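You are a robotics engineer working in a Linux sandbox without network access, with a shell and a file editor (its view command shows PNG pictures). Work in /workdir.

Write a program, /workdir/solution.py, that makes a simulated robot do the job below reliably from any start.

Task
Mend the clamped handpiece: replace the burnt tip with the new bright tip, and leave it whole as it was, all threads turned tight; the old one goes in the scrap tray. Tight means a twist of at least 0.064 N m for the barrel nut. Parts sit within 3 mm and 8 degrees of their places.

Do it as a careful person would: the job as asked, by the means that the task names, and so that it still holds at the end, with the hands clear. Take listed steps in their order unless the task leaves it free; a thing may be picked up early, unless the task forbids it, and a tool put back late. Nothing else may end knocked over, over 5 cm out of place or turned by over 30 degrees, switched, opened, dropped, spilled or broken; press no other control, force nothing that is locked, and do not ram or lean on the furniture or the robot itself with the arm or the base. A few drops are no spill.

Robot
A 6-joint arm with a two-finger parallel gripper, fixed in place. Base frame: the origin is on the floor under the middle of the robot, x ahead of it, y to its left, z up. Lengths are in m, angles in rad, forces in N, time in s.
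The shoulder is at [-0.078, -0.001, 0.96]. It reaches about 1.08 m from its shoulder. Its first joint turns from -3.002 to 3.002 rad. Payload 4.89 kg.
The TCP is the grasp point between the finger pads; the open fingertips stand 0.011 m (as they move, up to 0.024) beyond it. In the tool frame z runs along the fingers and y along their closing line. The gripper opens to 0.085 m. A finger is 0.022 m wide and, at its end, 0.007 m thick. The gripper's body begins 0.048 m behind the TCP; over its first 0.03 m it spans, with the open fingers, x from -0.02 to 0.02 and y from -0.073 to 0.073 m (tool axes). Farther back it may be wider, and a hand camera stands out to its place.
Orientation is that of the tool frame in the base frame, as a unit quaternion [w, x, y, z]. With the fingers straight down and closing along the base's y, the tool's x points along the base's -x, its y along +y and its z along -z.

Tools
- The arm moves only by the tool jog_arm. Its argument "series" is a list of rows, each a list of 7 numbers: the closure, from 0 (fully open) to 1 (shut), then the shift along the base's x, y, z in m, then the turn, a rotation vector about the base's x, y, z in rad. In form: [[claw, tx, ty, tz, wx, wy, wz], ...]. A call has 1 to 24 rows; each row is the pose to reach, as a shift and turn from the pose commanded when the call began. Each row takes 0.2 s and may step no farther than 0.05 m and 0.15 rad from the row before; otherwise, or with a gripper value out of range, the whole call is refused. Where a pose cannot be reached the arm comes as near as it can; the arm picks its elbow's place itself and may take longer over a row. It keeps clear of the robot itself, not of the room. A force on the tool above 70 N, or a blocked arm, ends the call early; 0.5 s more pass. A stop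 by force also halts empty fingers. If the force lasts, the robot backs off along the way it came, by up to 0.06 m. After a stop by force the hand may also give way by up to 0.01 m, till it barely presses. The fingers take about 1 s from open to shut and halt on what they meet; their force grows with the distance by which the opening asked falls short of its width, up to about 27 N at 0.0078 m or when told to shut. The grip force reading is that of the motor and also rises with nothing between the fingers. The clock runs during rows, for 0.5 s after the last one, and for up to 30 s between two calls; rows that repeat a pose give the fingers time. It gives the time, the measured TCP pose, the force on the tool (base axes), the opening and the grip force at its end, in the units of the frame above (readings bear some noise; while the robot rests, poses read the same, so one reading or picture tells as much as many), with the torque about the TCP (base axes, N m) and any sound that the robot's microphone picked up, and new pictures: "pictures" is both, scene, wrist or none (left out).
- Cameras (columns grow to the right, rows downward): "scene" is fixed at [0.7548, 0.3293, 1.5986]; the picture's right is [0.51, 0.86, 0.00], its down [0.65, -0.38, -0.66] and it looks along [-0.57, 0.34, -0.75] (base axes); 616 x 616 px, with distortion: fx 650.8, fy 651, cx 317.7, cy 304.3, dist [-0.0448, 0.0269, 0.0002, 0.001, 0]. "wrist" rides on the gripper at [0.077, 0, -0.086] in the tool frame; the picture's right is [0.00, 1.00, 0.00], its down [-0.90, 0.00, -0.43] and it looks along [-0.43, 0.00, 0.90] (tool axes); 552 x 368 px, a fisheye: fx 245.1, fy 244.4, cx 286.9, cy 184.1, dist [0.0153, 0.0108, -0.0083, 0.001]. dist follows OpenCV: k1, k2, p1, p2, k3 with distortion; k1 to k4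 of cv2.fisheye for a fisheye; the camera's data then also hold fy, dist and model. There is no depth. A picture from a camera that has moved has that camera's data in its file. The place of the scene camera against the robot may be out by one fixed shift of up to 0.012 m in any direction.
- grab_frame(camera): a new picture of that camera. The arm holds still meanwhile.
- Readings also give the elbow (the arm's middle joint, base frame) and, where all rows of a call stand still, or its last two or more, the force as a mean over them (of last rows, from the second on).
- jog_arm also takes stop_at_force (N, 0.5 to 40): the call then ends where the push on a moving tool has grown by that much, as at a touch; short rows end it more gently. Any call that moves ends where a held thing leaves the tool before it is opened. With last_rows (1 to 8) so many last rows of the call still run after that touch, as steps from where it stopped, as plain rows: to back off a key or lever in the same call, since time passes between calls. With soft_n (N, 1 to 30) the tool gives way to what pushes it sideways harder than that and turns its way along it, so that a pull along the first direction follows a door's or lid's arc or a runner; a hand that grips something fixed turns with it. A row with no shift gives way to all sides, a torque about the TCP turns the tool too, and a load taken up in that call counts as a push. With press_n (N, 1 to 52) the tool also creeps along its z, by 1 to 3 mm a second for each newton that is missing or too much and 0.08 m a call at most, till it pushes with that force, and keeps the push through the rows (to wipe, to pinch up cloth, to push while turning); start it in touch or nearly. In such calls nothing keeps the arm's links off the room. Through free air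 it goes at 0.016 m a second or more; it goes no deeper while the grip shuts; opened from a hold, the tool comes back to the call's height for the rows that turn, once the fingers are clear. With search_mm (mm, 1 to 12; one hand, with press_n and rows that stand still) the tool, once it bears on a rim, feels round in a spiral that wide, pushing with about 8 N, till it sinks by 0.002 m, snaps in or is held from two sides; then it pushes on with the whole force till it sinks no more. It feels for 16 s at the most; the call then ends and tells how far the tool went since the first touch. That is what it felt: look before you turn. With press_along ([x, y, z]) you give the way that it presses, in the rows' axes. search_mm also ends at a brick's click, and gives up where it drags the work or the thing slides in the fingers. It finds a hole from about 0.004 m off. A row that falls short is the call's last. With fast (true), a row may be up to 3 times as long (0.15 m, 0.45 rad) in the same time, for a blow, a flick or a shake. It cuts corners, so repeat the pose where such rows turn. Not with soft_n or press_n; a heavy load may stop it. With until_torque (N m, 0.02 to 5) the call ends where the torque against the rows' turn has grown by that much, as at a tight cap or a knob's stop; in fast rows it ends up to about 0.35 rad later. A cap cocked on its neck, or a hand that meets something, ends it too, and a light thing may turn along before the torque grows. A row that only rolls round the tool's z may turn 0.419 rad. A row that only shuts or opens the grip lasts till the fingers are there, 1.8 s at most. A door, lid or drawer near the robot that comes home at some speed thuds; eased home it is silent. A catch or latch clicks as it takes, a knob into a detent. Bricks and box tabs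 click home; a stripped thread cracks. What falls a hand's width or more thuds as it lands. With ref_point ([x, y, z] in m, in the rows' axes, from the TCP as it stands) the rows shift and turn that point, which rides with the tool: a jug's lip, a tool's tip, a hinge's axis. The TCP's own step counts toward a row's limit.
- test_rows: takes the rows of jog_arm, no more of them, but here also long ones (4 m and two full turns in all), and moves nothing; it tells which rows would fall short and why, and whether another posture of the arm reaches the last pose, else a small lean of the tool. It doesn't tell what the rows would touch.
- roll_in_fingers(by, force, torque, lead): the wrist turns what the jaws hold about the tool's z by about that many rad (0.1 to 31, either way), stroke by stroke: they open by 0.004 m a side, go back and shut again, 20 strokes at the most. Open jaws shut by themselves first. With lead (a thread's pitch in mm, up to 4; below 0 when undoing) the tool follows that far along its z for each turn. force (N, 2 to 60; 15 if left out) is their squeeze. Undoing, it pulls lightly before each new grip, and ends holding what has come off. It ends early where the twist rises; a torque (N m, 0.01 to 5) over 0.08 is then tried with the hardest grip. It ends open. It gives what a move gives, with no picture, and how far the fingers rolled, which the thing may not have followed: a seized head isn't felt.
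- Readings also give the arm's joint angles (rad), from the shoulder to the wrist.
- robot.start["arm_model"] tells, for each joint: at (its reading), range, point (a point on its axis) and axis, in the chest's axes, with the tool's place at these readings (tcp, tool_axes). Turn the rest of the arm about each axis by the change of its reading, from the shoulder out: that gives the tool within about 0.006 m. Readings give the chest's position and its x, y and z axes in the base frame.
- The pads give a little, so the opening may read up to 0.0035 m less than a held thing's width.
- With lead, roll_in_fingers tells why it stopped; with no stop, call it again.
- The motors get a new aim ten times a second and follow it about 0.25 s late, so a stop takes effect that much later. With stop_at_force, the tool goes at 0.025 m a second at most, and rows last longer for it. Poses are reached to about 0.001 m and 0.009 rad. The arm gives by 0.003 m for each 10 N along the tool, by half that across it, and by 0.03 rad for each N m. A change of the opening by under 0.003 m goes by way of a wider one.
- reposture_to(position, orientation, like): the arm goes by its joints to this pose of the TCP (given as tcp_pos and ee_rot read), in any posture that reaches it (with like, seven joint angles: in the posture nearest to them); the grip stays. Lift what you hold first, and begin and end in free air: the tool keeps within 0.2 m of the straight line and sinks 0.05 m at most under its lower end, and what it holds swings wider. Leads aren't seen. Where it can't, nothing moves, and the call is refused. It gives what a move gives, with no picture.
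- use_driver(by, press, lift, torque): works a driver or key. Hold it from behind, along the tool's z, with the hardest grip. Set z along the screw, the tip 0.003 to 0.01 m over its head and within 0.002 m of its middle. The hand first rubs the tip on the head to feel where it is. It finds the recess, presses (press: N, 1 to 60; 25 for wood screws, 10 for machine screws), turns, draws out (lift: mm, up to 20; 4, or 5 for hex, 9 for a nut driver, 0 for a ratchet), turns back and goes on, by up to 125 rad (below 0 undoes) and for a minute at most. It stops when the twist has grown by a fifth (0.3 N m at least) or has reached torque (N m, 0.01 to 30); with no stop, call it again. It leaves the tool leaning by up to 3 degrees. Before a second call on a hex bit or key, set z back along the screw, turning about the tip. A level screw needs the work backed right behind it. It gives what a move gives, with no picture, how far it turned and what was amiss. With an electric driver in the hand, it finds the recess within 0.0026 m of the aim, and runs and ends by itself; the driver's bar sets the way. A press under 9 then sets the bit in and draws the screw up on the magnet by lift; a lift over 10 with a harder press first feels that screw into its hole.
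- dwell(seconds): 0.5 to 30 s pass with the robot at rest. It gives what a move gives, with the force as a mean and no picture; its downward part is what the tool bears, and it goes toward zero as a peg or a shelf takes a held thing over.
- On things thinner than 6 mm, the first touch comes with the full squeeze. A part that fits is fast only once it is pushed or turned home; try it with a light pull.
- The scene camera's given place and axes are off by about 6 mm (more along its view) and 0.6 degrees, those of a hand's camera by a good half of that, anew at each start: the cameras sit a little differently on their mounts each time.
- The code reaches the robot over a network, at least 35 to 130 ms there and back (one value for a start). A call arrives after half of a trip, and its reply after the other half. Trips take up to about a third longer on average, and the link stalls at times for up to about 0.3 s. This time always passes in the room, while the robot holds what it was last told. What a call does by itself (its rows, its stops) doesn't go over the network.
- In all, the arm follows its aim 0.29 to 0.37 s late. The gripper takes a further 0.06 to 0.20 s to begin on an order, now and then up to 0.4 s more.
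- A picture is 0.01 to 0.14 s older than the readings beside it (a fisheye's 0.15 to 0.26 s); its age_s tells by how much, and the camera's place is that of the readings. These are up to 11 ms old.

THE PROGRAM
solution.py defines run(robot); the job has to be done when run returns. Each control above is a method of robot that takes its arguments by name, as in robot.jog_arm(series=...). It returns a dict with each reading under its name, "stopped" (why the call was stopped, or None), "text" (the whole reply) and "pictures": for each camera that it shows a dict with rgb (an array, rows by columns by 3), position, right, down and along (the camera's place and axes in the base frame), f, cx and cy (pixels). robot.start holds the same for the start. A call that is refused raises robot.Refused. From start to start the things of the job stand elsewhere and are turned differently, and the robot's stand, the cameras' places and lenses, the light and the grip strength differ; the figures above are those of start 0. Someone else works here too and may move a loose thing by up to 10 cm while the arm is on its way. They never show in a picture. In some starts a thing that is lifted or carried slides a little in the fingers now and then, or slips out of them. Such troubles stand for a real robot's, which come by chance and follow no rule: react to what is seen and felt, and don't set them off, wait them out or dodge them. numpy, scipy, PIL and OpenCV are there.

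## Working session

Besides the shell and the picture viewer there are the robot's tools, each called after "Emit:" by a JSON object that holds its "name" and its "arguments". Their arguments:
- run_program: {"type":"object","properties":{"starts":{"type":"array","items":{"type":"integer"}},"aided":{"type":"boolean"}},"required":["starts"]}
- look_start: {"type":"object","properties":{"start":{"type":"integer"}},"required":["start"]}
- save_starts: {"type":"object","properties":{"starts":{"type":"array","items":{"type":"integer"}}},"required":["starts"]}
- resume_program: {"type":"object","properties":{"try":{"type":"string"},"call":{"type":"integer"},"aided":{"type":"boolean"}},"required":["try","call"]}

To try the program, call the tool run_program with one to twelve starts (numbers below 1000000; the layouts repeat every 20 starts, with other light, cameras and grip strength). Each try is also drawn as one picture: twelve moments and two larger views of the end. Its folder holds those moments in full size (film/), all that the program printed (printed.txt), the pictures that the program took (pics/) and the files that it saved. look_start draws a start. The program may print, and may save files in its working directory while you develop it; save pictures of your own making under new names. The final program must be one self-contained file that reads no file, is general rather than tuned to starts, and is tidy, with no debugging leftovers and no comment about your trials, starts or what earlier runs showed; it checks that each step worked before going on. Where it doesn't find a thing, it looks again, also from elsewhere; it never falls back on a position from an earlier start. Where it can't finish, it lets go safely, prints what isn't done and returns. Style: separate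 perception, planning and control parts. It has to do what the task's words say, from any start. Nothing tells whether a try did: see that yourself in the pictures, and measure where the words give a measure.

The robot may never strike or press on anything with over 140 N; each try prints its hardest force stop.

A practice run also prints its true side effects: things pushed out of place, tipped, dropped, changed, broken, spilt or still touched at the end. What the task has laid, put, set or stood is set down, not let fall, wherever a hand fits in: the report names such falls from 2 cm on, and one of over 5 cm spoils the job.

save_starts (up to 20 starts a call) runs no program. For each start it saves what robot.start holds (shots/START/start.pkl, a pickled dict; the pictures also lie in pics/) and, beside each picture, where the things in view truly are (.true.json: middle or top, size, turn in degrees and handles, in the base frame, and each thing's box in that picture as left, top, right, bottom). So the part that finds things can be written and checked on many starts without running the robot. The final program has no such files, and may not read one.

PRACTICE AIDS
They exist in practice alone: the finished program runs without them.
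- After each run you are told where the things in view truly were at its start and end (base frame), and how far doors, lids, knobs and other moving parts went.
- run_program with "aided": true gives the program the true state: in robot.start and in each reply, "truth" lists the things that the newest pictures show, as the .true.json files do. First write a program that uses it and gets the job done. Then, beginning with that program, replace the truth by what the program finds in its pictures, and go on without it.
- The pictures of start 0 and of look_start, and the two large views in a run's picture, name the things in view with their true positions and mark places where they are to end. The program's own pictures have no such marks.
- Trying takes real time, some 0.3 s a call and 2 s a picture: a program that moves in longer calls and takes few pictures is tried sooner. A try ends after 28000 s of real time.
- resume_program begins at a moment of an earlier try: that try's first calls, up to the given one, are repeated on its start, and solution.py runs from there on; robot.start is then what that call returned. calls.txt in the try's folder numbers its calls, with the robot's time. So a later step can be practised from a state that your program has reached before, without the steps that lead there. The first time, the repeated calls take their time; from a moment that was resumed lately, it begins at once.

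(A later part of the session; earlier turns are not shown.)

```bash
cd /workdir && ls -la . src src_v1 dev && wc -l src/*.py src_v1/*.py && cat build.sh dbg.sh && cat src/0_head.py
```

```text
.:
total 104
drwxr-xr-x 10 agent agent  4096 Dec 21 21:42 .
drwxr-xr-x 22 root  root   4096 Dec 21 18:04 ..
drwx------  3 agent agent  4096 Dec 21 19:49 .config
-rwxr-xr-x  1 agent agent    64 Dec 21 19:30 build.sh
-rwxr-xr-x  1 agent agent    90 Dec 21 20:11 dbg.sh
drwxr-xr-x  2 agent agent  4096 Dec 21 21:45 dev
drwxr-xr-x  2 agent agent  4096 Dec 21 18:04 pics
drwxr-xr-x 52 agent agent  4096 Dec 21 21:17 runs
drwxr-xr-x 62 agent agent  4096 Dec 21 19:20 shots
-rw-r--r--  1 agent agent 55185 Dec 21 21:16 solution.py
drwxr-xr-x  2 agent agent  4096 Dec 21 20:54 src
drwxr-xr-x  2 agent agent  4096 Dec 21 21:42 src_v1
drwxr-xr-x  3 agent agent  4096 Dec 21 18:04 start0

dev:
total 104
drwxr-xr-x  2 agent agent  4096 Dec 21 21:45 .
drwxr-xr-x 10 agent agent  4096 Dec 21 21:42 ..
-rw-r--r--  1 agent agent  2819 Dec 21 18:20 base.py
-rw-r--r--  1 agent agent   819 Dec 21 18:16 cam.py
-rw-r--r--  1 agent agent   408 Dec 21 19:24 dump.py
-rw-r--r--  1 agent agent  1736 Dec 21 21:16 exp_drop.py
-rw-r--r--  1 agent agent   728 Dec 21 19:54 load.py
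-rw-r--r--  1 agent agent   701 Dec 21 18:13 mont.py
-rw-r--r--  1 agent agent 40894 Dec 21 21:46 sol.py
-rw-r--r--  1 agent agent  1211 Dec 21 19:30 t_cal.py
-rw-r--r--  1 agent agent  1350 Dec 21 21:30 t_drop_view.py
-rw-r--r--  1 agent agent  2482 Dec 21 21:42 t_fallen.py
-rw-r--r--  1 agent agent  2959 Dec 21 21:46 t_fallen2.py
-rw-r--r--  1 agent agent   574 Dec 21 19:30 t_scene.py
-rw-r--r--  1 agent agent   932 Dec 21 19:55 t_things.py
-rw-r--r--  1 agent agent   954 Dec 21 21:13 t_tray2.py
-rw-r--r--  1 agent agent  1662 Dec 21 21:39 t_tray3.py

src:
total 80
drwxr-xr-x  2 agent agent  4096 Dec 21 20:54 .
drwxr-xr-x 10 agent agent  4096 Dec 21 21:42 ..
-rw-r--r--  1 agent agent  3724 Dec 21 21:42 0_head.py
-rw-r--r--  1 agent agent 21636 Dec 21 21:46 1_perception.py
-rw-r--r--  1 agent agent 15401 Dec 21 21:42 2_planning.py
-rw-r--r--  1 agent agent  4979 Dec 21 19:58 3_control.py
-rw-r--r--  1 agent agent 14729 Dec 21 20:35 4_job.py
-rw-r--r--  1 agent agent  2890 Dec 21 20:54 debug.py

src_v1:
total 72
drwxr-xr-x  2 agent agent  4096 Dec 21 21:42 .
drwxr-xr-x 10 agent agent  4096 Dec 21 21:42 ..
-rw-r--r--  1 agent agent  2512 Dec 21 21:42 0_head.py
-rw-r--r--  1 agent agent 17411 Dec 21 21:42 1_perception.py
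-rw-r--r--  1 agent agent 10928 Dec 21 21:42 2_planning.py
-rw-r--r--  1 agent agent  4979 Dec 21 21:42 3_control.py
-rw-r--r--  1 agent agent 14729 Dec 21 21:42 4_job.py
-rw-r--r--  1 agent agent  2890 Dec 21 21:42 debug.py
    99 src/0_head.py
   456 src/1_perception.py
   301 src/2_planning.py
   121 src/3_control.py
   316 src/4_job.py
    55 src/debug.py
    81 src_v1/0_head.py
   371 src_v1/1_perception.py
   219 src_v1/2_planning.py
   121 src_v1/3_control.py
   316 src_v1/4_job.py
    55 src_v1/debug.py
  2511 total
#!/bin/bash
cd /workdir; cat src/[0-9]_*.py > ${1:-solution.py}
#!/bin/bash
cd /workdir; ./build.sh dev/sol.py; cat dev/sol.py src/debug.py > solution.py
"""Change the tip of a clamped soldering handpiece.

The barrel nut is unscrewed and stood on the bench, the burnt tip is laid in the scrap tray,
the bright tip is pushed on the heater, and the nut is screwed back and tightened. A part that
slips out of the fingers is looked for and taken up again.

Parts of this file: the dimensions of the things, perception (pictures to places), planning
(places to poses), control (poses to motions), and the job that ties them together.
Lengths are in m, angles in rad, forces in N. Places are in the robot's base frame.
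"""
from dataclasses import dataclass, field, replace
from itertools import product

import cv2
import numpy as np
from scipy import ndimage
from scipy.optimize import least_squares, minimize
from scipy.spatial.transform import Rotation

# ------------------------------------------------------------------------------------------
# Dimensions. Heights are counted from the bench top, whose own height is measured.
# ------------------------------------------------------------------------------------------
USUAL_BENCH_HEIGHT = 0.75       # only aims the first look
SCREW_SPACING = 0.050           # the clamp's four screws form a square about the handpiece
SCREW_HEIGHT = 0.0107
CLAMP_RADIUS = 0.040
CLAMP_HEIGHT = 0.075
HANDLE_RADIUS = 0.013
HANDPIECE_TOP = 0.192
THREAD_PITCH_MM = 0.75
THREAD_LENGTH = 0.0045

RACK_SIZE = (0.076, 0.026)
RACK_HEIGHT = 0.009
PEG_OFFSET = 0.022              # from the rack's middle to either peg

TRAY_SIZE = (0.080, 0.056)
TRAY_HEIGHT = 0.017
TRAY_FLOOR = 0.004

UP = np.array([0.0, 0.0, 1.0])


@dataclass(frozen=True)
class Part:
    """A round part of the handpiece."""
    name: str
    outline: tuple              # pairs of a distance from its foot and its radius there
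    shade: int                  # 1 if it is brighter than the bench, -1 if darker
    lying_tilt: float           # of its axis from the upright, when it lies on the bench
    seat: float                 # height of its foot when it has slid down the handpiece
    post_top: float             # height of the top that it is passed over
    hang: float                 # from the TCP down to its foot, when it is held upright
    waist: float                # from its foot to where it is held when it lies
    opening: float              # of the fingers that go about it

    @property
    def length(self):
        return self.outline[-1][0]

    def radius(self, along=0.0):
        return np.interp(along, *zip(*self.outline))


NUT_COLLAR = 0.013              # length of the nut's knurled collar
NUT = Part('barrel nut', ((0, 0.00875), (NUT_COLLAR, 0.00875), (0.017, 0.0046), (0.0535, 0.0046)), shade=1,
           lying_tilt=1.675, seat=0.1305, post_top=HANDPIECE_TOP, hang=0.027, waist=0.036, opening=0.040)
NEW_TIP = Part('bright tip', ((0, 0.0032), (0.027, 0.0032), (0.029, 0.0023), (0.042, 0.0006)), shade=1,
               lying_tilt=np.pi / 2, seat=0.150, post_top=0.175, hang=0.0305, waist=0.017, opening=0.028)
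OLD_TIP = replace(NEW_TIP, name='burnt tip', shade=-1, hang=0.036)


class Unfinished(Exception):
    """The job cannot be carried on."""


def heading(angle):
    """The level unit vector at this angle from the x axis."""
    return np.array([np.cos(angle), np.sin(angle), 0.0])


def bearing(vector):
    """The angle of a vector's level part from the x axis."""
    return float(np.arctan2(vector[1], vector[0]))


def wrapped(angle, period=2 * np.pi):
    """The angle's equivalent that is nearest to zero."""
    return (angle + period / 2) % period - period / 2


def at_height(point, z):
    return np.array([point[0], point[1], z])


def level_distance(a, b):
    return float(np.hypot(a[0] - b[0], a[1] - b[1]))
```

```bash
cd /workdir && cat src/2_planning.py
```

```text
# ------------------------------------------------------------------------------------------
# Planning
# ------------------------------------------------------------------------------------------
HAND_DOWN = Rotation.from_rotvec([np.pi, 0, 0])
FULL_OPENING = 0.085
FINGER_REACH = 0.024            # from the TCP to the ends of nearly shut fingers
HOVER = 0.1                     # from where the hand takes a last look, to where it works
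TRAY_OPENING = 0.014            # any wider, and the fingers might wedge in the tray
CLUTTER_HEIGHT = 0.06           # assumed of whatever else stands on the bench
ALL_ROUND = np.arange(24) * np.pi / 12


@dataclass
class Pose:
    """A pose of the hand.

    yaw is the heading of the hand camera's side with the fingers straight down; lean is the
    rotation vector that then tips the hand over.
    """
    point: np.ndarray
    yaw: float
    lean: np.ndarray = field(default_factory=lambda: np.zeros(3))

    @property
    def rotation(self):
        return Rotation.from_rotvec(self.lean) * Rotation.from_rotvec(self.yaw * UP) * HAND_DOWN

    @property
    def axis(self):
        """The way the fingers point."""
        return self.rotation.apply(UP)

    def at(self, point):
        return Pose(np.asarray(point, float), self.yaw, self.lean)

    def raised(self, height):
        return self.at(self.point + height * UP)

    def backed(self, distance):
        return self.at(self.point - distance * self.axis)

    @staticmethod
    def of(point, rotation):
        turn_axis = np.cross(-UP, rotation.apply(UP))
        tilt = np.arctan2(np.linalg.norm(turn_axis), -rotation.apply(UP)[2])
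        lean = turn_axis * tilt / max(np.linalg.norm(turn_axis), 1e-9)
        upright = Rotation.from_rotvec(-lean) * rotation
        return Pose(np.asarray(point, float), bearing(upright.apply([1, 0, 0])), lean)


def lean_toward(direction, tilt):
    """The lean that tips the top of the hand toward a heading."""
    return np.cross(UP, heading(direction)) * tilt


@dataclass(frozen=True)
class Grip:
    """How a part is held: along the fingers (angle 0) or across them (a quarter turn either way).

    With a positive angle, the part's foot is on the hand camera's side.
    """
    part: Part
    angle: float = 0.0

    def pose(self, placed):
        """The hand's pose that goes with this place of the part."""
        lean = lean_toward(placed.yaw, self.angle - placed.tilt)
        if self.angle == 0:
            return Pose(placed.along(self.part.hang), placed.yaw, lean)
        waist = Pose(placed.along(self.part.waist), placed.yaw, lean)
        return waist.backed(FINGER_REACH - self.part.radius(self.part.waist) + 0.0005)


class Kinematics:
    """What the arm can reach, and the ways between poses that keep its last joint in range."""

    def __init__(self, start):
        model = start['arm_model']
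        points = np.array(model['point']) + start['chest position']
        tcp = np.array(model['tcp']) + start['chest position']
        lateral, wrist_axis, tool_axis = (np.array(model['axis'][n]) for n in (1, 5, 6))
        self.base = points[0]
        self.side_offset = (points[5] - points[0]) @ lateral
        self.upper_arm, self.forearm = np.linalg.norm(np.cross(points[3:5] - points[[1, 3]], lateral), axis=1)
        self.wrist_offset = (points[5] - points[6]) @ wrist_axis
        self.hand_length = (tcp - points[5]) @ tool_axis
        self.most_pitch = model['range'][4][1] - 0.1
        self.most_roll = model['range'][6][1] - 0.3

    def facing(self, pose):
        """The first joint's angle at a pose."""
        wrist = pose.point - self.hand_length * pose.axis - self.base
        return bearing(wrist) - np.arcsin(min(1.0, self.side_offset / np.hypot(*wrist[:2])))

    def neutral_yaw(self, point):
        """The yaw that has the last joint in the middle of its range."""
        return self.facing(Pose(point, 0.0)) + np.pi

    def wrist(self, pose):
        """The first wrist joint's distance outward and height, from the shoulder."""
        outward = heading(self.facing(pose))
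        inward = np.cross(np.cross(UP, outward), pose.axis)
        joint = pose.point - self.hand_length * pose.axis + self.wrist_offset * inward / np.linalg.norm(inward)
        return (joint - self.base) @ outward, joint[2] - self.base[2]

    def shortfall(self, pose):
        """How far a pose lies beyond easy reach; negative within it."""
        return np.hypot(*self.wrist(pose)) - (self.upper_arm + self.forearm - 0.012)

    def can_take(self, pose):
        """Whether a pose is within reach and within the ranges of the wrist's joints."""
        if self.shortfall(pose) > 0:
            return False
        outward = heading(self.facing(pose))
        inward = np.cross(np.cross(UP, outward), pose.axis)
        sine = np.linalg.norm(inward)
        roll = np.arccos(np.clip(pose.rotation.apply([1, 0, 0]) @ inward / sine, -1, 1))
        span = np.hypot(*self.wrist(pose))
        bend = np.arccos((span ** 2 + self.forearm ** 2 - self.upper_arm ** 2) / (2 * span * self.forearm))
        pitch = np.arctan2(*self.wrist(pose)) + bend + np.arctan2(pose.axis @ outward, -pose.axis[2])
        return sine > 0.5 and roll < self.most_roll and pitch < self.most_pitch

    def within_reach(self, pose):
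        """The pose, drawn toward the robot as far as it takes to reach it."""
        while self.shortfall(pose) > 0 and level_distance(pose.point, self.base) > 0.3:
            pose = pose.at(pose.point - 0.005 * heading(bearing(pose.point - self.base)))
        return pose

    def path(self, start, goal, step):
        """Poses from start to goal, swinging round the robot, at most one step apart."""
        def coordinates(pose):
            offset = pose.point - self.base
            middle = self.facing(pose) + np.pi
            return np.array([np.hypot(*offset[:2]), bearing(offset), offset[2],
                             middle + wrapped(pose.yaw - middle), *pose.lean])

        a, b = coordinates(start), coordinates(goal)
        length = np.linalg.norm([b[0] - a[0], max(a[0], b[0]) * (b[1] - a[1]), b[2] - a[2]])
        turn = abs(b[3] - a[3]) + np.linalg.norm(b[4:] - a[4:])
        count = max(1, int(np.ceil(max(length / step, turn / 0.13))))
        return [Pose(self.base + c[0] * heading(c[1]) + c[2] * UP, c[3], c[4:])
                for c in np.linspace(a, b, count + 1)[1:]]


def hand_balls(opening):
    """The hand above its fingertips as balls: x, y, z in the tool frame, and radius."""
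    half = opening / 2
    one_side = [(0, half + 0.003, 0.0, 0.012), (0, half + 0.02, -0.03, 0.018), (0, 0.052, -0.07, 0.024),
                (-0.043, 0.012, -0.1, 0.022)]
    middle = [(0, 0, -0.075, 0.025), (0.055, 0, -0.12, 0.012), (0.083, 0, -0.102, 0.023)]
    body = [(0, 0, -z, 0.043) for z in (0.125, 0.16, 0.2, 0.24)]
    return np.array(one_side + [(x, -y, z, r) for x, y, z, r in one_side] + middle + body)


def clearance(pose, opening, columns):
    """The least gap between the hand and upright columns, given as rows of x, y, radius, top."""
    balls = hand_balls(opening)
    centres = pose.point + pose.rotation.apply(balls[:, :3])
    beside = np.linalg.norm(centres[:, None, :2] - columns[:, :2], axis=-1) - columns[:, 2]
    above = centres[:, None, 2] - columns[:, 3]
    gaps = np.where(np.maximum(beside, above) > 0, np.hypot(beside.clip(0), above.clip(0)), np.maximum(beside, above))
    return float((gaps - balls[:, 3:]).min(initial=np.inf))


class Workplace:
    """What is known of the bench and the things on it, and the poses that follow from that."""

    def __init__(self, kinematics, clamp, views):
        self.kinematics = kinematics
        self.bench = clamp.point[2] - SCREW_HEIGHT
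        self.axis = at_height(clamp.point, self.bench)
        self.safe_height = self.bench + HANDPIECE_TOP + NUT.length + FINGER_REACH + 0.008
        self.map = BenchMap(views, self.axis)
        self.tray = None
        self.rack = None
        self.loose = {}             # the places of the parts that are on the bench or the rack

    def on_axis(self, height):
        """The upright pose on the handpiece's axis, at a height above the bench."""
        return Pose(self.axis + height * UP, self.kinematics.neutral_yaw(self.axis))

    def above(self, pose, extra_height=0.0):
        """The nearest pose above this one from which the hand passes over everything."""
        return self.kinematics.within_reach(pose.at(at_height(pose.point, self.safe_height + extra_height)))

    def columns(self, apart_from):
        """The things that the hand has to keep clear of, but for the one at this place."""
        things = [(self.axis, HANDLE_RADIUS, HANDPIECE_TOP), (self.axis, CLAMP_RADIUS, CLAMP_HEIGHT)]
        things += [(placed.point, part.radius(), part.length + RACK_HEIGHT)
                   for part, placed in self.loose.items() if placed.tilt == 0]
        return np.array([(point[0], point[1], radius, self.bench + top) for point, radius, top in things
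                         if level_distance(point, apart_from) > 0.025]).reshape(-1, 4)

    def clutter(self):
        """Columns for the broad things on the map, other than those of the job."""
        points = self.map.points[::5, ::5][ndimage.binary_erosion(self.map.cluttered, iterations=3)[::5, ::5]]
        for known in [self.axis] + [thing.point for thing in (self.tray, self.rack) if thing is not None]:
            points = points[np.linalg.norm(points[:, :2] - known[:2], axis=1) > 0.055]
        return np.column_stack([points[:, :2], np.full((len(points), 2), [0.005, self.bench + CLUTTER_HEIGHT])])

    def covered(self, plan, apart_from):
        """The cells of a plan in which the known things show, other than one part."""
        heights = np.linspace(0, HANDPIECE_TOP, 50)
        cells = plan.hidden_by(Placed(self.axis).along(heights), np.full(50, HANDLE_RADIUS))
        for part, placed in self.loose.items():
            if part is not apart_from:
                along = np.linspace(0, part.length, 20)
                cells |= plan.hidden_by(placed.along(along), part.radius(along) + 0.002)
        for thing, size in ((self.tray, TRAY_SIZE), (self.rack, RACK_SIZE)):
            if thing is not None:
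                cells |= plan.inside(replace(thing, point=plan.view.on_level(thing.point, self.bench)), size, 0.002)
        return cells

    def way_in(self, pose):
        """Poses on the way from the safe height down to a pose."""
        hover = pose.backed(HOVER)
        return self.kinematics.path(self.above(hover), hover, 0.03) + self.kinematics.path(hover, pose, 0.025)

    def best_option(self, options, opening, yaw_now):
        """Of (grip, place of its part, cost) options, the one with most room and least turning.

        Returns the grip and the hand's pose.
        """
        clutter = self.clutter()
        rated = []
        for grip, placed, cost in options:
            pose = grip.pose(placed)
            if not (self.kinematics.can_take(pose) and self.kinematics.can_take(pose.backed(HOVER / 2))):
                continue
            room = min(clearance(step, opening, self.columns(placed.point)) for step in self.way_in(pose))
            if room > 0.003:
                neutral = self.kinematics.neutral_yaw(pose.point)
                cost += 0.001 * abs(wrapped(pose.yaw - neutral) - wrapped(yaw_now - neutral))
                cost += 0.5 * max(self.kinematics.shortfall(pose.backed(HOVER)), 0)
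                worth = min(room, 0.025) + 0.3 * min(clearance(pose, opening, clutter), 0.01)
                rated.append((worth - cost, grip, pose))
        if not rated:
            raise Unfinished('the hand has no room there')
        return max(rated, key=lambda entry: entry[0])[1:]

    def grasp(self, part, placed, yaw_now):
        """The grip and the pose in which to take a part that stands or lies."""
        if placed.tilt == 0:
            options = [(Grip(part), replace(placed, yaw=yaw_now + turn), 0.0) for turn in ALL_ROUND]
            return self.best_option(options, part.opening, yaw_now)
        options = []
        for sign, skew in product((1, -1), (0, 0.25, -0.25, 0.5, -0.5)):
            turned = Placed(np.zeros(3), placed.yaw + skew + (0 if sign > 0 else np.pi), sign * placed.tilt)
            turned.point = placed.along(part.waist) - turned.along(part.waist)
            wrong_way = sign < 0 and part is not OLD_TIP
            options.append((Grip(part, sign * np.pi / 2), turned, 0.02 * abs(skew) + 0.05 * wrong_way))
        return self.best_option(options, NEW_TIP.opening, yaw_now)

    def bench_pose(self, grip, spot, yaw_now):
        """The pose that stands a held part on a spot, or lays it there to be taken either way round."""
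        if grip.angle == 0:
            places = [Placed(spot, yaw_now + turn) for turn in ALL_ROUND]
        else:
            yaws = self.kinematics.neutral_yaw(spot) + np.array([-0.5, 0.5]) * np.pi
            places = [lying_about(spot + grip.part.radius() * UP, grip.part, yaw, grip.angle) for yaw in yaws]
        return self.best_option([(grip, placed, 0.0) for placed in places], grip.part.opening, yaw_now)[1]

    def tray_pose(self, grip, yaw_now):
        """The pose that rests a held tip on the tray's floor, tilted to lie down along the tray."""
        options = []
        tilts = [grip.angle] if grip.angle else [0.55, -0.55, 0.3, -0.3]
        for tilt, end, skew in product(tilts, (0, np.pi), (0, -0.5, 0.5)):
            floor = at_height(self.tray.point, self.bench + TRAY_FLOOR + grip.part.radius() * abs(np.sin(tilt)))
            placed = lying_about(floor, grip.part, self.tray.yaw + end + skew, tilt)
            options.append((grip, placed, 0.008 * abs(skew) - 0.02 * abs(tilt)))
        return self.best_option(options, TRAY_OPENING, yaw_now)[1]

    def seat_pose(self, grip):
        """The pose that has a held part on its seat on the handpiece."""
        upright = self.on_axis(grip.part.seat)
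        options = [(grip, Placed(upright.point, upright.yaw + turn), 0.02 * abs(turn))
                   for turn in np.linspace(-0.9, 0.9, 7)]
        return self.best_option(options, grip.part.opening, upright.yaw)[1]

    def free_spots(self):
        """Bare places near the handpiece where a part can stand, best first."""
        points, room = self.map.points[::3, ::3].reshape(-1, 3), self.map.room[::3, ::3].ravel()
        for thing in (self.tray, self.rack, *self.loose.values()):
            if thing is not None:
                room = np.minimum(room, np.linalg.norm(points[:, :2] - thing.point[:2], axis=1) - 0.04)
        distance = np.linalg.norm(points - self.axis, axis=1)
        score = np.where((distance > 0.1) & (room > 0.022), np.minimum(room, 0.07) - 0.25 * distance, -np.inf)
        spots = []
        for index in np.argsort(-score)[:np.isfinite(score).sum()]:
            point = points[index]
            if all(level_distance(point, spot) > 0.04 for spot in spots) and len(spots) < 6:
                if self.kinematics.shortfall(Pose(at_height(point, self.safe_height), 0.0)) < 0:
                    spots.append(point)
        return spots


def lying_about(middle, part, yaw, tilt):
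    """The place of a tilted part that has its middle at a point once it has lain down."""
    return Placed(middle + np.sign(tilt) * (part.length / 2 - 0.002) * heading(yaw), yaw, tilt)
```

```bash
cd /workdir && cat src/1_perception.py
```

```text
# ------------------------------------------------------------------------------------------
# Perception
# ------------------------------------------------------------------------------------------
@dataclass
class Placed:
    """Where a thing is: a point of it, and the heading of its long side.

    Of a round part, the point is the middle of its foot, and its top is tipped by tilt away
    from that heading.
    """
    point: np.ndarray
    yaw: float = 0.0
    tilt: float = 0.0

    def along(self, distance):
        """The point of a round part's axis at a distance from its foot."""
        axis = np.cos(self.tilt) * UP - np.sin(self.tilt) * heading(self.yaw)
        return self.point + np.multiply.outer(distance, axis)


class View:
    """A picture, with its camera's pose and lens.

    mount corrects the camera's pose: a shift and a rotation vector, in the camera's axes.
    blind_row is the first row of the picture in which the robot's own fingers may show.
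    """

    def __init__(self, picture, mount=np.zeros(6), blind_row=np.inf):
        self.picture = picture
        self.blind_row = blind_row
        self.rgb = np.asarray(picture['rgb'], np.float32)
        given = np.column_stack([picture['right'], picture['down'], picture['along']])
        given = Rotation.from_matrix(given)
        self.position = np.asarray(picture['position'], float) + given.apply(mount[:3])
        self.axes = (given * Rotation.from_rotvec(mount[3:])).as_matrix()

    def remounted(self, mount):
        return View(self.picture, mount, self.blind_row)

    def project(self, points, mount=None):
        """Pixel (column, row) of each point; NaN for points that the lens does not take in."""
        local = (np.asarray(points, float) - self.position) @ self.axes
        if mount is not None:
            local = (local - mount[:3]) @ Rotation.from_rotvec(mount[3:]).as_matrix()
        x, y, z = np.moveaxis(local, -1, 0)
        lens = self.picture
        k = lens['dist']
        off_axis = np.arctan2(np.hypot(x, y), z)
        if lens['model'] == 'fisheye':
            t = off_axis ** 2
            gain = off_axis * (1 + t * (k[0] + t * (k[1] + t * (k[2] + t * k[3]))))
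            gain = np.where(off_axis < 1.05, gain / np.maximum(np.hypot(x, y), 1e-9), np.nan)
            u, v = x * gain, y * gain
        else:
            depth = np.where(off_axis < 0.8, z, np.nan)
            a, b = x / depth, y / depth
            t = a * a + b * b
            gain = 1 + t * (k[0] + t * (k[1] + t * k[4]))
            u = a * gain + 2 * k[2] * a * b + k[3] * (t + 2 * a * a)
            v = b * gain + 2 * k[3] * a * b + k[2] * (t + 2 * b * b)
        return np.stack([lens['f'] * u + lens['cx'], lens['fy'] * v + lens['cy']], -1)

    def colours(self, points):
        """The colour seen at each point of a 2-D array of points, and whether it is in view."""
        pixels = np.nan_to_num(self.project(points), nan=-10.0).astype(np.float32)
        columns, rows = pixels[..., 0], pixels[..., 1]
        height, width = self.rgb.shape[:2]
        seen = (columns > 1) & (columns < width - 2) & (rows > 1)
        seen &= rows < min(height - 2, self.blind_row)
        rgb = cv2.remap(self.rgb, columns, rows, cv2.INTER_LINEAR, borderMode=cv2.BORDER_REPLICATE)
        return rgb, seen

    def on_level(self, point, z):
        """Where the line of sight through a point meets the level z."""
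        ray = point - self.position
        return self.position + ray * (z - self.position[2]) / ray[2]


class Plan:
    """A view redrawn as a map of the level through its centre."""

    def __init__(self, view, centre, radius, cell):
        self.view = view
        self.cell = cell
        steps = np.arange(-round(radius / cell), round(radius / cell) + 1) * cell
        x, y = np.meshgrid(centre[0] + steps, centre[1] + steps)
        self.points = np.stack([x, y, np.full_like(x, centre[2])], -1)
        self.rgb, self.seen = view.colours(self.points)
        self.range = np.hypot(x - centre[0], y - centre[1])

    def filled(self, image):
        """The image, with its median in the places that are out of view."""
        usual = np.median(image[self.seen]) if self.seen.any() else 0.0
        return np.where(self.seen, image, usual).astype(np.float32)

    def best(self, score):
        """The highest score, and the point that has it."""
        index = np.unravel_index(np.argmax(score), score.shape)
        return float(score[index]), self.points[index]

    def hidden_by(self, centres, radii):
        """The cells that a chain of balls hides from the camera."""
        eye, corner = self.view.position, self.points[0, 0]
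        mask = np.zeros(self.seen.shape, np.uint8)
        for centre, radius in zip(centres, radii):
            gain = (eye[2] - corner[2]) / max(eye[2] - centre[2], 0.01)
            x, y, _ = np.rint(16 * (eye + gain * (centre - eye) - corner) / self.cell)
            cv2.circle(mask, (int(x), int(y)), round(16 * gain * radius / self.cell), 1, -1, shift=4)
        return mask > 0

    def inside(self, oblong, size, margin):
        """The cells within an oblong that is widened by a margin."""
        offsets = self.points - oblong.point
        return ((np.abs(offsets @ heading(oblong.yaw)) < size[0] / 2 + margin)
                & (np.abs(offsets @ heading(oblong.yaw + np.pi / 2)) < size[1] / 2 + margin))


def lightness(rgb):
    return np.log(rgb.mean(-1) + 10)


def greenness(rgb):
    red, green, blue = np.moveaxis(rgb, -1, 0)
    return np.minimum(green - red, 3 * (green - blue) + 8) / (green + 15)


def redness(rgb):
    red, green, blue = np.moveaxis(rgb, -1, 0)
    return np.clip((red - np.maximum(green, blue)) / 100, 0, 1)


def ring_mean(image, cell, inner, outer):
    """For each cell of a map, the mean over the ring between two radii about it."""
    steps = np.arange(-np.ceil(outer / cell), np.ceil(outer / cell) + 1) * cell
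    distance = np.hypot(*np.meshgrid(steps, steps))
    ring = ((distance >= inner) & (distance < outer)).astype(np.float32)
    return cv2.filter2D(image.astype(np.float32), -1, ring / ring.sum())


def clamp_candidates(view, centre, radius):
    """Places of the dark green patches that are about the clamp's size, likeliest first."""
    plan = Plan(view, centre, radius, 0.003)
    smooth = cv2.GaussianBlur(plan.rgb, (0, 0), 0.8)
    green = plan.seen & (greenness(smooth) > 0.15) & (smooth[..., 1] < 130)
    score = ring_mean(green, plan.cell, 0, 0.04) - 2 * ring_mean(green, plan.cell, 0.06, 0.09)
    beside_tray = ring_mean(plan.seen & (redness(smooth) > 0.5), plan.cell, 0, 0.25) > 0.008
    score = np.where(score > 0.1, score + beside_tray, 0)
    found = []
    while len(found) < 4:
        value, point = plan.best(score)
        if value <= 0:
            break
        found.append(point)
        score[np.linalg.norm(plan.points - point, axis=-1) < 0.1] = 0
    return found


def screw_points(clamp, spacing=SCREW_SPACING):
    corners = clamp.yaw + np.pi / 4 + np.arange(4) * np.pi / 2
    return np.array([clamp.point + heading(a) * spacing / np.sqrt(2) for a in corners])


def find_screws(view, near, radius, size_doubt):
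    """The clamp's square of bright screws on green, placed at the depth that its size tells."""
    plan = Plan(view, near, radius + 0.06, 0.001)
    light = plan.filled(lightness(plan.rgb))
    spots = cv2.GaussianBlur(light, (0, 0), 1.3) - cv2.GaussianBlur(light, (0, 0), 4.0)
    spots *= np.clip(2 * ring_mean(greenness(plan.rgb) > 0.1, plan.cell, 0.004, 0.007), 0, 1)
    middle = (slice(60, -60), slice(60, -60))
    best = (0.0, None, None)
    for spacing in SCREW_SPACING * (1 + np.arange(-size_doubt, size_doubt + 0.001, 0.025)):
        for yaw in np.radians(np.arange(0, 90, 2)):
            offsets = np.rint(screw_points(Placed(np.zeros(3), yaw), spacing) / plan.cell).astype(int)
            corners = np.sort([np.roll(spots, (-dy, -dx), (0, 1))[middle] for dx, dy, _ in offsets], axis=0)
            score = corners[1] + 0.5 * corners[0] + 0.25 * (corners[2] + corners[3])
            index = np.unravel_index(np.argmax(score), score.shape)
            if score[index] > best[0] and corners[1][index] > 0.06:
                best = (score[index], Placed(plan.points[middle][index], yaw), spacing)
    _, square, spacing = best
    if square is None:
        return None
    marks = {n: spot_pixel(view, point) for n, point in enumerate(screw_points(square, spacing))}
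    marks = {n: pixel for n, pixel in marks.items() if pixel is not None}
    if len(marks) < 3:
        return None

    def misses(x):
        pixels = view.project(screw_points(Placed(x[:3], x[3])))
        return np.concatenate([pixels[n] - pixel for n, pixel in marks.items()])

    fit = least_squares(misses, [*square.point, square.yaw], x_scale=[0.001, 0.001, 0.005, 0.02])
    return Placed(fit.x[:3], fit.x[3]) if np.abs(fit.fun).max() < 1.0 else None


def spot_pixel(view, point):
    """The exact pixel of a small bright spot at about this point, or None."""
    plan = Plan(view, point, 0.009, 0.0003)
    grey = plan.rgb.mean(-1)
    if not plan.seen.all():
        return None
    _, middle = plan.best(np.where(plan.range < 0.004, cv2.GaussianBlur(grey, (0, 0), 4), 0))
    for _ in range(4):
        distance = np.linalg.norm(plan.points - middle, axis=-1)
        around, brightest = np.percentile(grey[(distance > 0.0042) & (distance < 0.0055)], [70, 95])
        peak = grey[distance < 0.002].max()
        if peak < 1.35 * around or peak < 1.2 * brightest:
            return None
        weight = np.clip((grey - around) / (peak - around) - 0.2, 0, 0.4) * (distance < 0.0042)
        middle = np.tensordot(weight, plan.points, 2) / weight.sum()
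    return view.project(middle)


def calibrate(views, clamp):
    """Fit the hand camera's mount and the clamp's place to the screws seen in several views.

    The views carry no correction. Returns the mount, the clamp and the number of views that agree.
    """
    sightings = []
    for view in views:
        seen = find_screws(view, clamp.point, 0.02, 0.05)
        if seen is None:
            continue
        seen.yaw = clamp.yaw + wrapped(seen.yaw - clamp.yaw, np.pi / 2)
        marks = {n: spot_pixel(view, point) for n, point in enumerate(screw_points(seen))}
        sightings.append((view, {n: pixel for n, pixel in marks.items() if pixel is not None}))
    doubt = np.array([0.004] * 3 + [0.007] * 3)

    def view_misses(x):
        screws = screw_points(Placed(x[6:9], x[9]))
        return [(view.project(screws[list(marks)], x[:6]) - list(marks.values())).ravel()
                for view, marks in sightings]

    fit = least_squares(lambda x: np.concatenate([*view_misses(x), 0.2 * x[:6] / doubt]),
                        [0] * 6 + [*clamp.point, clamp.yaw], loss='soft_l1', f_scale=0.3, x_scale=0.001)
    agreeing = sum(np.sqrt(np.mean(miss ** 2)) < 0.6 for miss in view_misses(fit.x))
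    return fit.x[:6], Placed(fit.x[6:9], fit.x[9]), agreeing


def find_oblong(view, near, radius, size, feature, contrast):
    """A level oblong of this size that stands out by the feature on all of its sides, or None."""
    plan = Plan(view, near, radius + size[0] / 2 + 0.012, 0.002)
    image = plan.filled(feature(plan.rgb))
    middle = image.shape[0] // 2
    length, width = size
    best = (contrast, None)
    for degrees in range(0, 180, 5):
        turned = cv2.warpAffine(image, cv2.getRotationMatrix2D((middle, middle), degrees, 1), image.shape)

        def patch(along, across, extent):
            cells = [2 * int(e / plan.cell / 2) + 1 for e in extent]
            return np.roll(cv2.blur(turned, cells), (-round(across / plan.cell), -round(along / plan.cell)), (0, 1))

        inner = np.min([patch(k * length / 3, 0, (length / 3 - 0.004, width - 0.005)) for k in (-1, 0, 1)], axis=0)
        outer = np.sort([patch(k * (length / 2 + 0.004), 0, (0.006, width)) for k in (-1, 1)]
                        + [patch(0, k * (width / 2 + 0.005), (length, 0.006)) for k in (-1, 1)], axis=0)
        value, point = plan.best(np.where(plan.range <= radius, inner - 0.7 * outer[3] - 0.3 * outer[2], 0))
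        if value > best[0]:
            yaw = np.radians(degrees)
            best = (value, Placed(near + Rotation.from_rotvec(yaw * UP).apply(point - near), yaw))
    return best[1] and fit_outline(view, best[1], size, feature, contrast)


def fit_outline(view, guess, size, feature, contrast):
    """Shift and turn an oblong till its edges lie on the picture's; None unless three sides do."""
    share = np.linspace(-0.4, 0.4, 24)
    edge = np.concatenate([np.column_stack([np.full(24, s / 2), share]) for s in (1, -1)]
                          + [np.column_stack([share, np.full(24, s / 2)]) for s in (1, -1)]) * size
    outward = np.repeat([[1, 0], [-1, 0], [0, 1], [0, -1]], 24, axis=0)
    depths = np.linspace(-0.003, 0.003, 12)
    local = edge + depths[:, None, None] * outward
    weights = -np.sin(depths / 0.0035 * np.pi)
    weights /= weights[weights > 0].sum()

    def placed(x):
        return Placed(guess.point + [x[0] * 0.001, x[1] * 0.001, 0], guess.yaw + x[2] * 0.03)

    def steps(x):
        oblong = placed(x)
        axes = np.array([heading(oblong.yaw), heading(oblong.yaw + np.pi / 2)])
        rgb, seen = view.colours(oblong.point + local @ axes)
        return weights @ feature(rgb), seen.all(0)

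    usable = steps(np.zeros(3))[1]
    fit = minimize(lambda x: -(steps(x)[0] * usable).sum(), np.zeros(3), method='Nelder-Mead',
                   options={'initial_simplex': np.vstack([np.zeros(3), np.eye(3)]), 'xatol': 0.02, 'fatol': 1})
    sharp = (steps(fit.x)[0] > contrast / 2) & usable
    return placed(fit.x) if np.sum(sharp.reshape(4, -1).mean(1) > 0.4) >= 3 else None


def find_tray(view, bench, near, radius):
    return find_oblong(view, at_height(near, bench + TRAY_HEIGHT), radius, TRAY_SIZE, redness, 0.3)


def follow_tray(view, tray):
    """The tray measured anew close to where it was, or None if it is no longer there."""
    return fit_outline(view, tray, TRAY_SIZE, redness, 0.3)


def find_rack(view, bench, near, radius):
    return find_oblong(view, at_height(near, bench + RACK_HEIGHT), radius, RACK_SIZE, lightness, 0.4)


def follow_rack(view, rack):
    """The rack measured anew close to where it was, or None if it is no longer there."""
    return fit_outline(view, rack, RACK_SIZE, lightness, 0.4)


def peg_feet(rack):
    return [rack.point + end * PEG_OFFSET * heading(rack.yaw) for end in (1, -1)]


def peg_shade(view, foot):
    """How much of the bright plate the thing on a peg darkens, as a width."""
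    across = heading(bearing(foot - view.position) + np.pi / 2)
    offsets = np.linspace(-0.008, 0.008, 33)
    points = foot + np.linspace(0.002, 0.009, 6)[:, None, None] * UP + offsets[:, None] * across
    profile = view.colours(points)[0].mean((0, 2))
    plate = np.median(profile[np.abs(offsets) > 0.0055])
    return float(np.clip(1 - profile / plate, 0, 1).mean() * np.ptp(offsets))


def find_loaded_rack(view, bench, near, radius):
    """The rack if a tip stands on it, headed toward that tip's peg; else None."""
    rack = find_rack(view, bench, near, radius)
    if rack is None:
        return None
    front, back = (peg_shade(view, foot) for foot in peg_feet(rack))
    if max(front, back) < 0.0018 or abs(front - back) < 0.0007:
        return None
    return Placed(rack.point, rack.yaw + (np.pi if back > front else 0))


def tray_holds_tip(view, tray):
    """Whether the tray shows a patch that is darker than its floor but, unlike a shadow, less red."""
    plan = Plan(view, tray.point, TRAY_SIZE[0], 0.0005)
    inside = plan.inside(tray, TRAY_SIZE, -0.003) & plan.seen
    red, green, _ = np.moveaxis(plan.rgb + 10, -1, 0)
    dark = red < 0.72 * np.median(red[inside])
    dull = green / red > np.median((green / red)[inside]) + 0.04
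    return largest_patch(inside & dark & dull).sum() * plan.cell ** 2 > np.pi * OLD_TIP.radius() ** 2


def find_part(view, part, bench_map, near, radius, known):
    """The part where it stands or lies on bench that was bare before, or None.

    known(plan) gives the cells that other things are known to cover.
    """
    standing = find_standing_nut(view, bench_map, near, radius) if part is NUT else None
    return standing or find_fallen(view, part, bench_map, near, radius, known)


def find_standing_nut(view, bench_map, near, radius):
    """The nut where it stands upright on the bench, found by its two bright rings; or None."""
    def ring_contrast(centre, reach, cell, inner, outer):
        plan = Plan(view, centre, reach + 0.015, cell)
        light = plan.filled(lightness(plan.rgb))
        ring = ring_mean(light, cell, inner, outer)
        rest = [ring_mean(light, cell, 0, inner - 0.001), ring_mean(light, cell, outer + 0.0008, outer + 0.0025)]
        return plan, np.where((plan.range <= reach) & bench_map.was_bare(plan), ring - np.maximum(*rest), 0)

    def score(foot, reach, cell):
        plan, top = ring_contrast(foot + NUT.length * UP, reach, cell, 0.0026, NUT.radius(NUT.length))
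        _, collar = ring_contrast(foot + NUT_COLLAR * UP, reach, cell, 0.0055, NUT.radius())
        value, point = plan.best(np.minimum(top + collar, 4 * np.minimum(top, collar)))
        return value, at_height(point, bench_map.level)

    value, foot = score(at_height(near, bench_map.level), radius, 0.0008)
    value, foot = score(foot, 0.002, 0.0002) if value > 0 else (0, None)
    return Placed(foot) if value > 0.3 else None


def find_fallen(view, part, bench_map, near, radius, known):
    """The part where it stands or lies on bench that was bare before, or None.

    known(plan) gives the cells that other things are known to cover.
    """
    plan = Plan(view, at_height(near, bench_map.level + part.radius(part.waist)), radius + part.length, 0.0006)
    usable = plan.seen & ~known(plan)
    bare = usable & bench_map.was_bare(plan)
    if not bare.any():
        return None
    light = lightness(plan.rgb)
    ground = np.where(bare, light, np.median(light[bare]))
    ground = cv2.medianBlur(np.uint8(40 * ground), 81) / 40
    contrast = np.where(usable, part.shade * (cv2.GaussianBlur(light, (0, 0), 0.8) - ground), 0)
    labels, _ = ndimage.label(contrast > 0.16)
    areas = np.bincount(labels.ravel()) * plan.cell ** 2
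    largest = 4 * part.length * part.radius()
    best = (0.5, None)
    for label in np.flatnonzero((areas > 2 * part.radius() ** 2) & (areas < largest)):
        patch = labels == label
        patch &= contrast > 0.35 * np.percentile(contrast[patch], 80)
        if plan.range[patch].min() < radius and bare[patch].mean() > 0.7:
            best = max([best, *match_outlines(plan, patch, part, bench_map.level)], key=lambda entry: entry[0])
    return best[1]


def match_outlines(plan, patch, part, level):
    """How well a patch overlaps the part, standing or lying either way round: (overlap, place)."""
    points = plan.points[patch]
    middle = points.mean(0)
    yaw = bearing(np.linalg.svd(points - middle, full_matrices=False)[2][0])
    along = np.linspace(part.radius() / 2, part.length - part.radius(part.length) / 2, 40)
    lying = at_height(middle, level + part.radius() - NUT_COLLAR * np.cos(part.lying_tilt))
    for guess in (Placed(at_height(middle, level)), Placed(lying, yaw, part.lying_tilt),
                  Placed(lying, yaw + np.pi, part.lying_tilt)):
        for _ in range(3):
            outline = plan.hidden_by(guess.along(along), part.radius(along))
            if outline.any():
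                guess = replace(guess, point=guess.point + middle - plan.points[outline].mean(0))
        yield (outline & patch).sum() / (outline | patch).sum(), guess


class BenchMap:
    """What the first views show of the bench top about a point of it."""
    CELL = 0.002

    def __init__(self, views, centre, radius=0.34):
        plans = [Plan(view, centre, radius, self.CELL) for view in views]
        self.level = centre[2]
        self.points = plans[0].points
        seen = np.sum([plan.seen for plan in plans], axis=0)
        votes = np.sum([plan.seen & looks_bare(plan) for plan in plans], axis=0)
        self.bare = ndimage.binary_erosion(largest_patch(2 * votes > seen))
        self.cluttered = (seen > 0) & (votes == 0)
        surely_bare = largest_patch((seen > 0) & (votes == seen))
        self.room = ndimage.distance_transform_edt(np.pad(surely_bare, 1))[1:-1, 1:-1] * self.CELL

    def was_bare(self, plan):
        """The cells of a plan at whose places the bench was bare."""
        columns, rows = np.moveaxis((plan.points - self.points[0, 0])[..., :2] / self.CELL, -1, 0)
        return cv2.remap(np.uint8(self.bare), np.float32(columns), np.float32(rows), cv2.INTER_NEAREST) > 0


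def is_bare(view, point, radius):
    """Whether nothing lies on the bench within a radius of a point."""
    plan = Plan(view, point, 0.12, 0.001)
    return np.mean((looks_bare(plan) & plan.seen)[plan.range < radius]) > 0.99


def largest_patch(mask):
    labels, count = ndimage.label(mask)
    return labels == 1 + np.argmax(np.bincount(labels.ravel())[1:]) if count else mask


def looks_bare(plan):
    """Where a map shows the colour that prevails near its centre, which is the bench's."""
    logs = np.log(cv2.GaussianBlur(plan.rgb, (0, 0), 0.7) + 10)
    sample = logs[plan.seen & (plan.range < 0.16)]
    if len(sample) == 0:
        return np.zeros_like(plan.seen)
    offset = logs - np.median(sample, axis=0)
    light = offset.mean(-1)
    return (np.abs(light) < 0.3) & (np.abs(offset - light[..., None]).max(-1) < 0.07)
```

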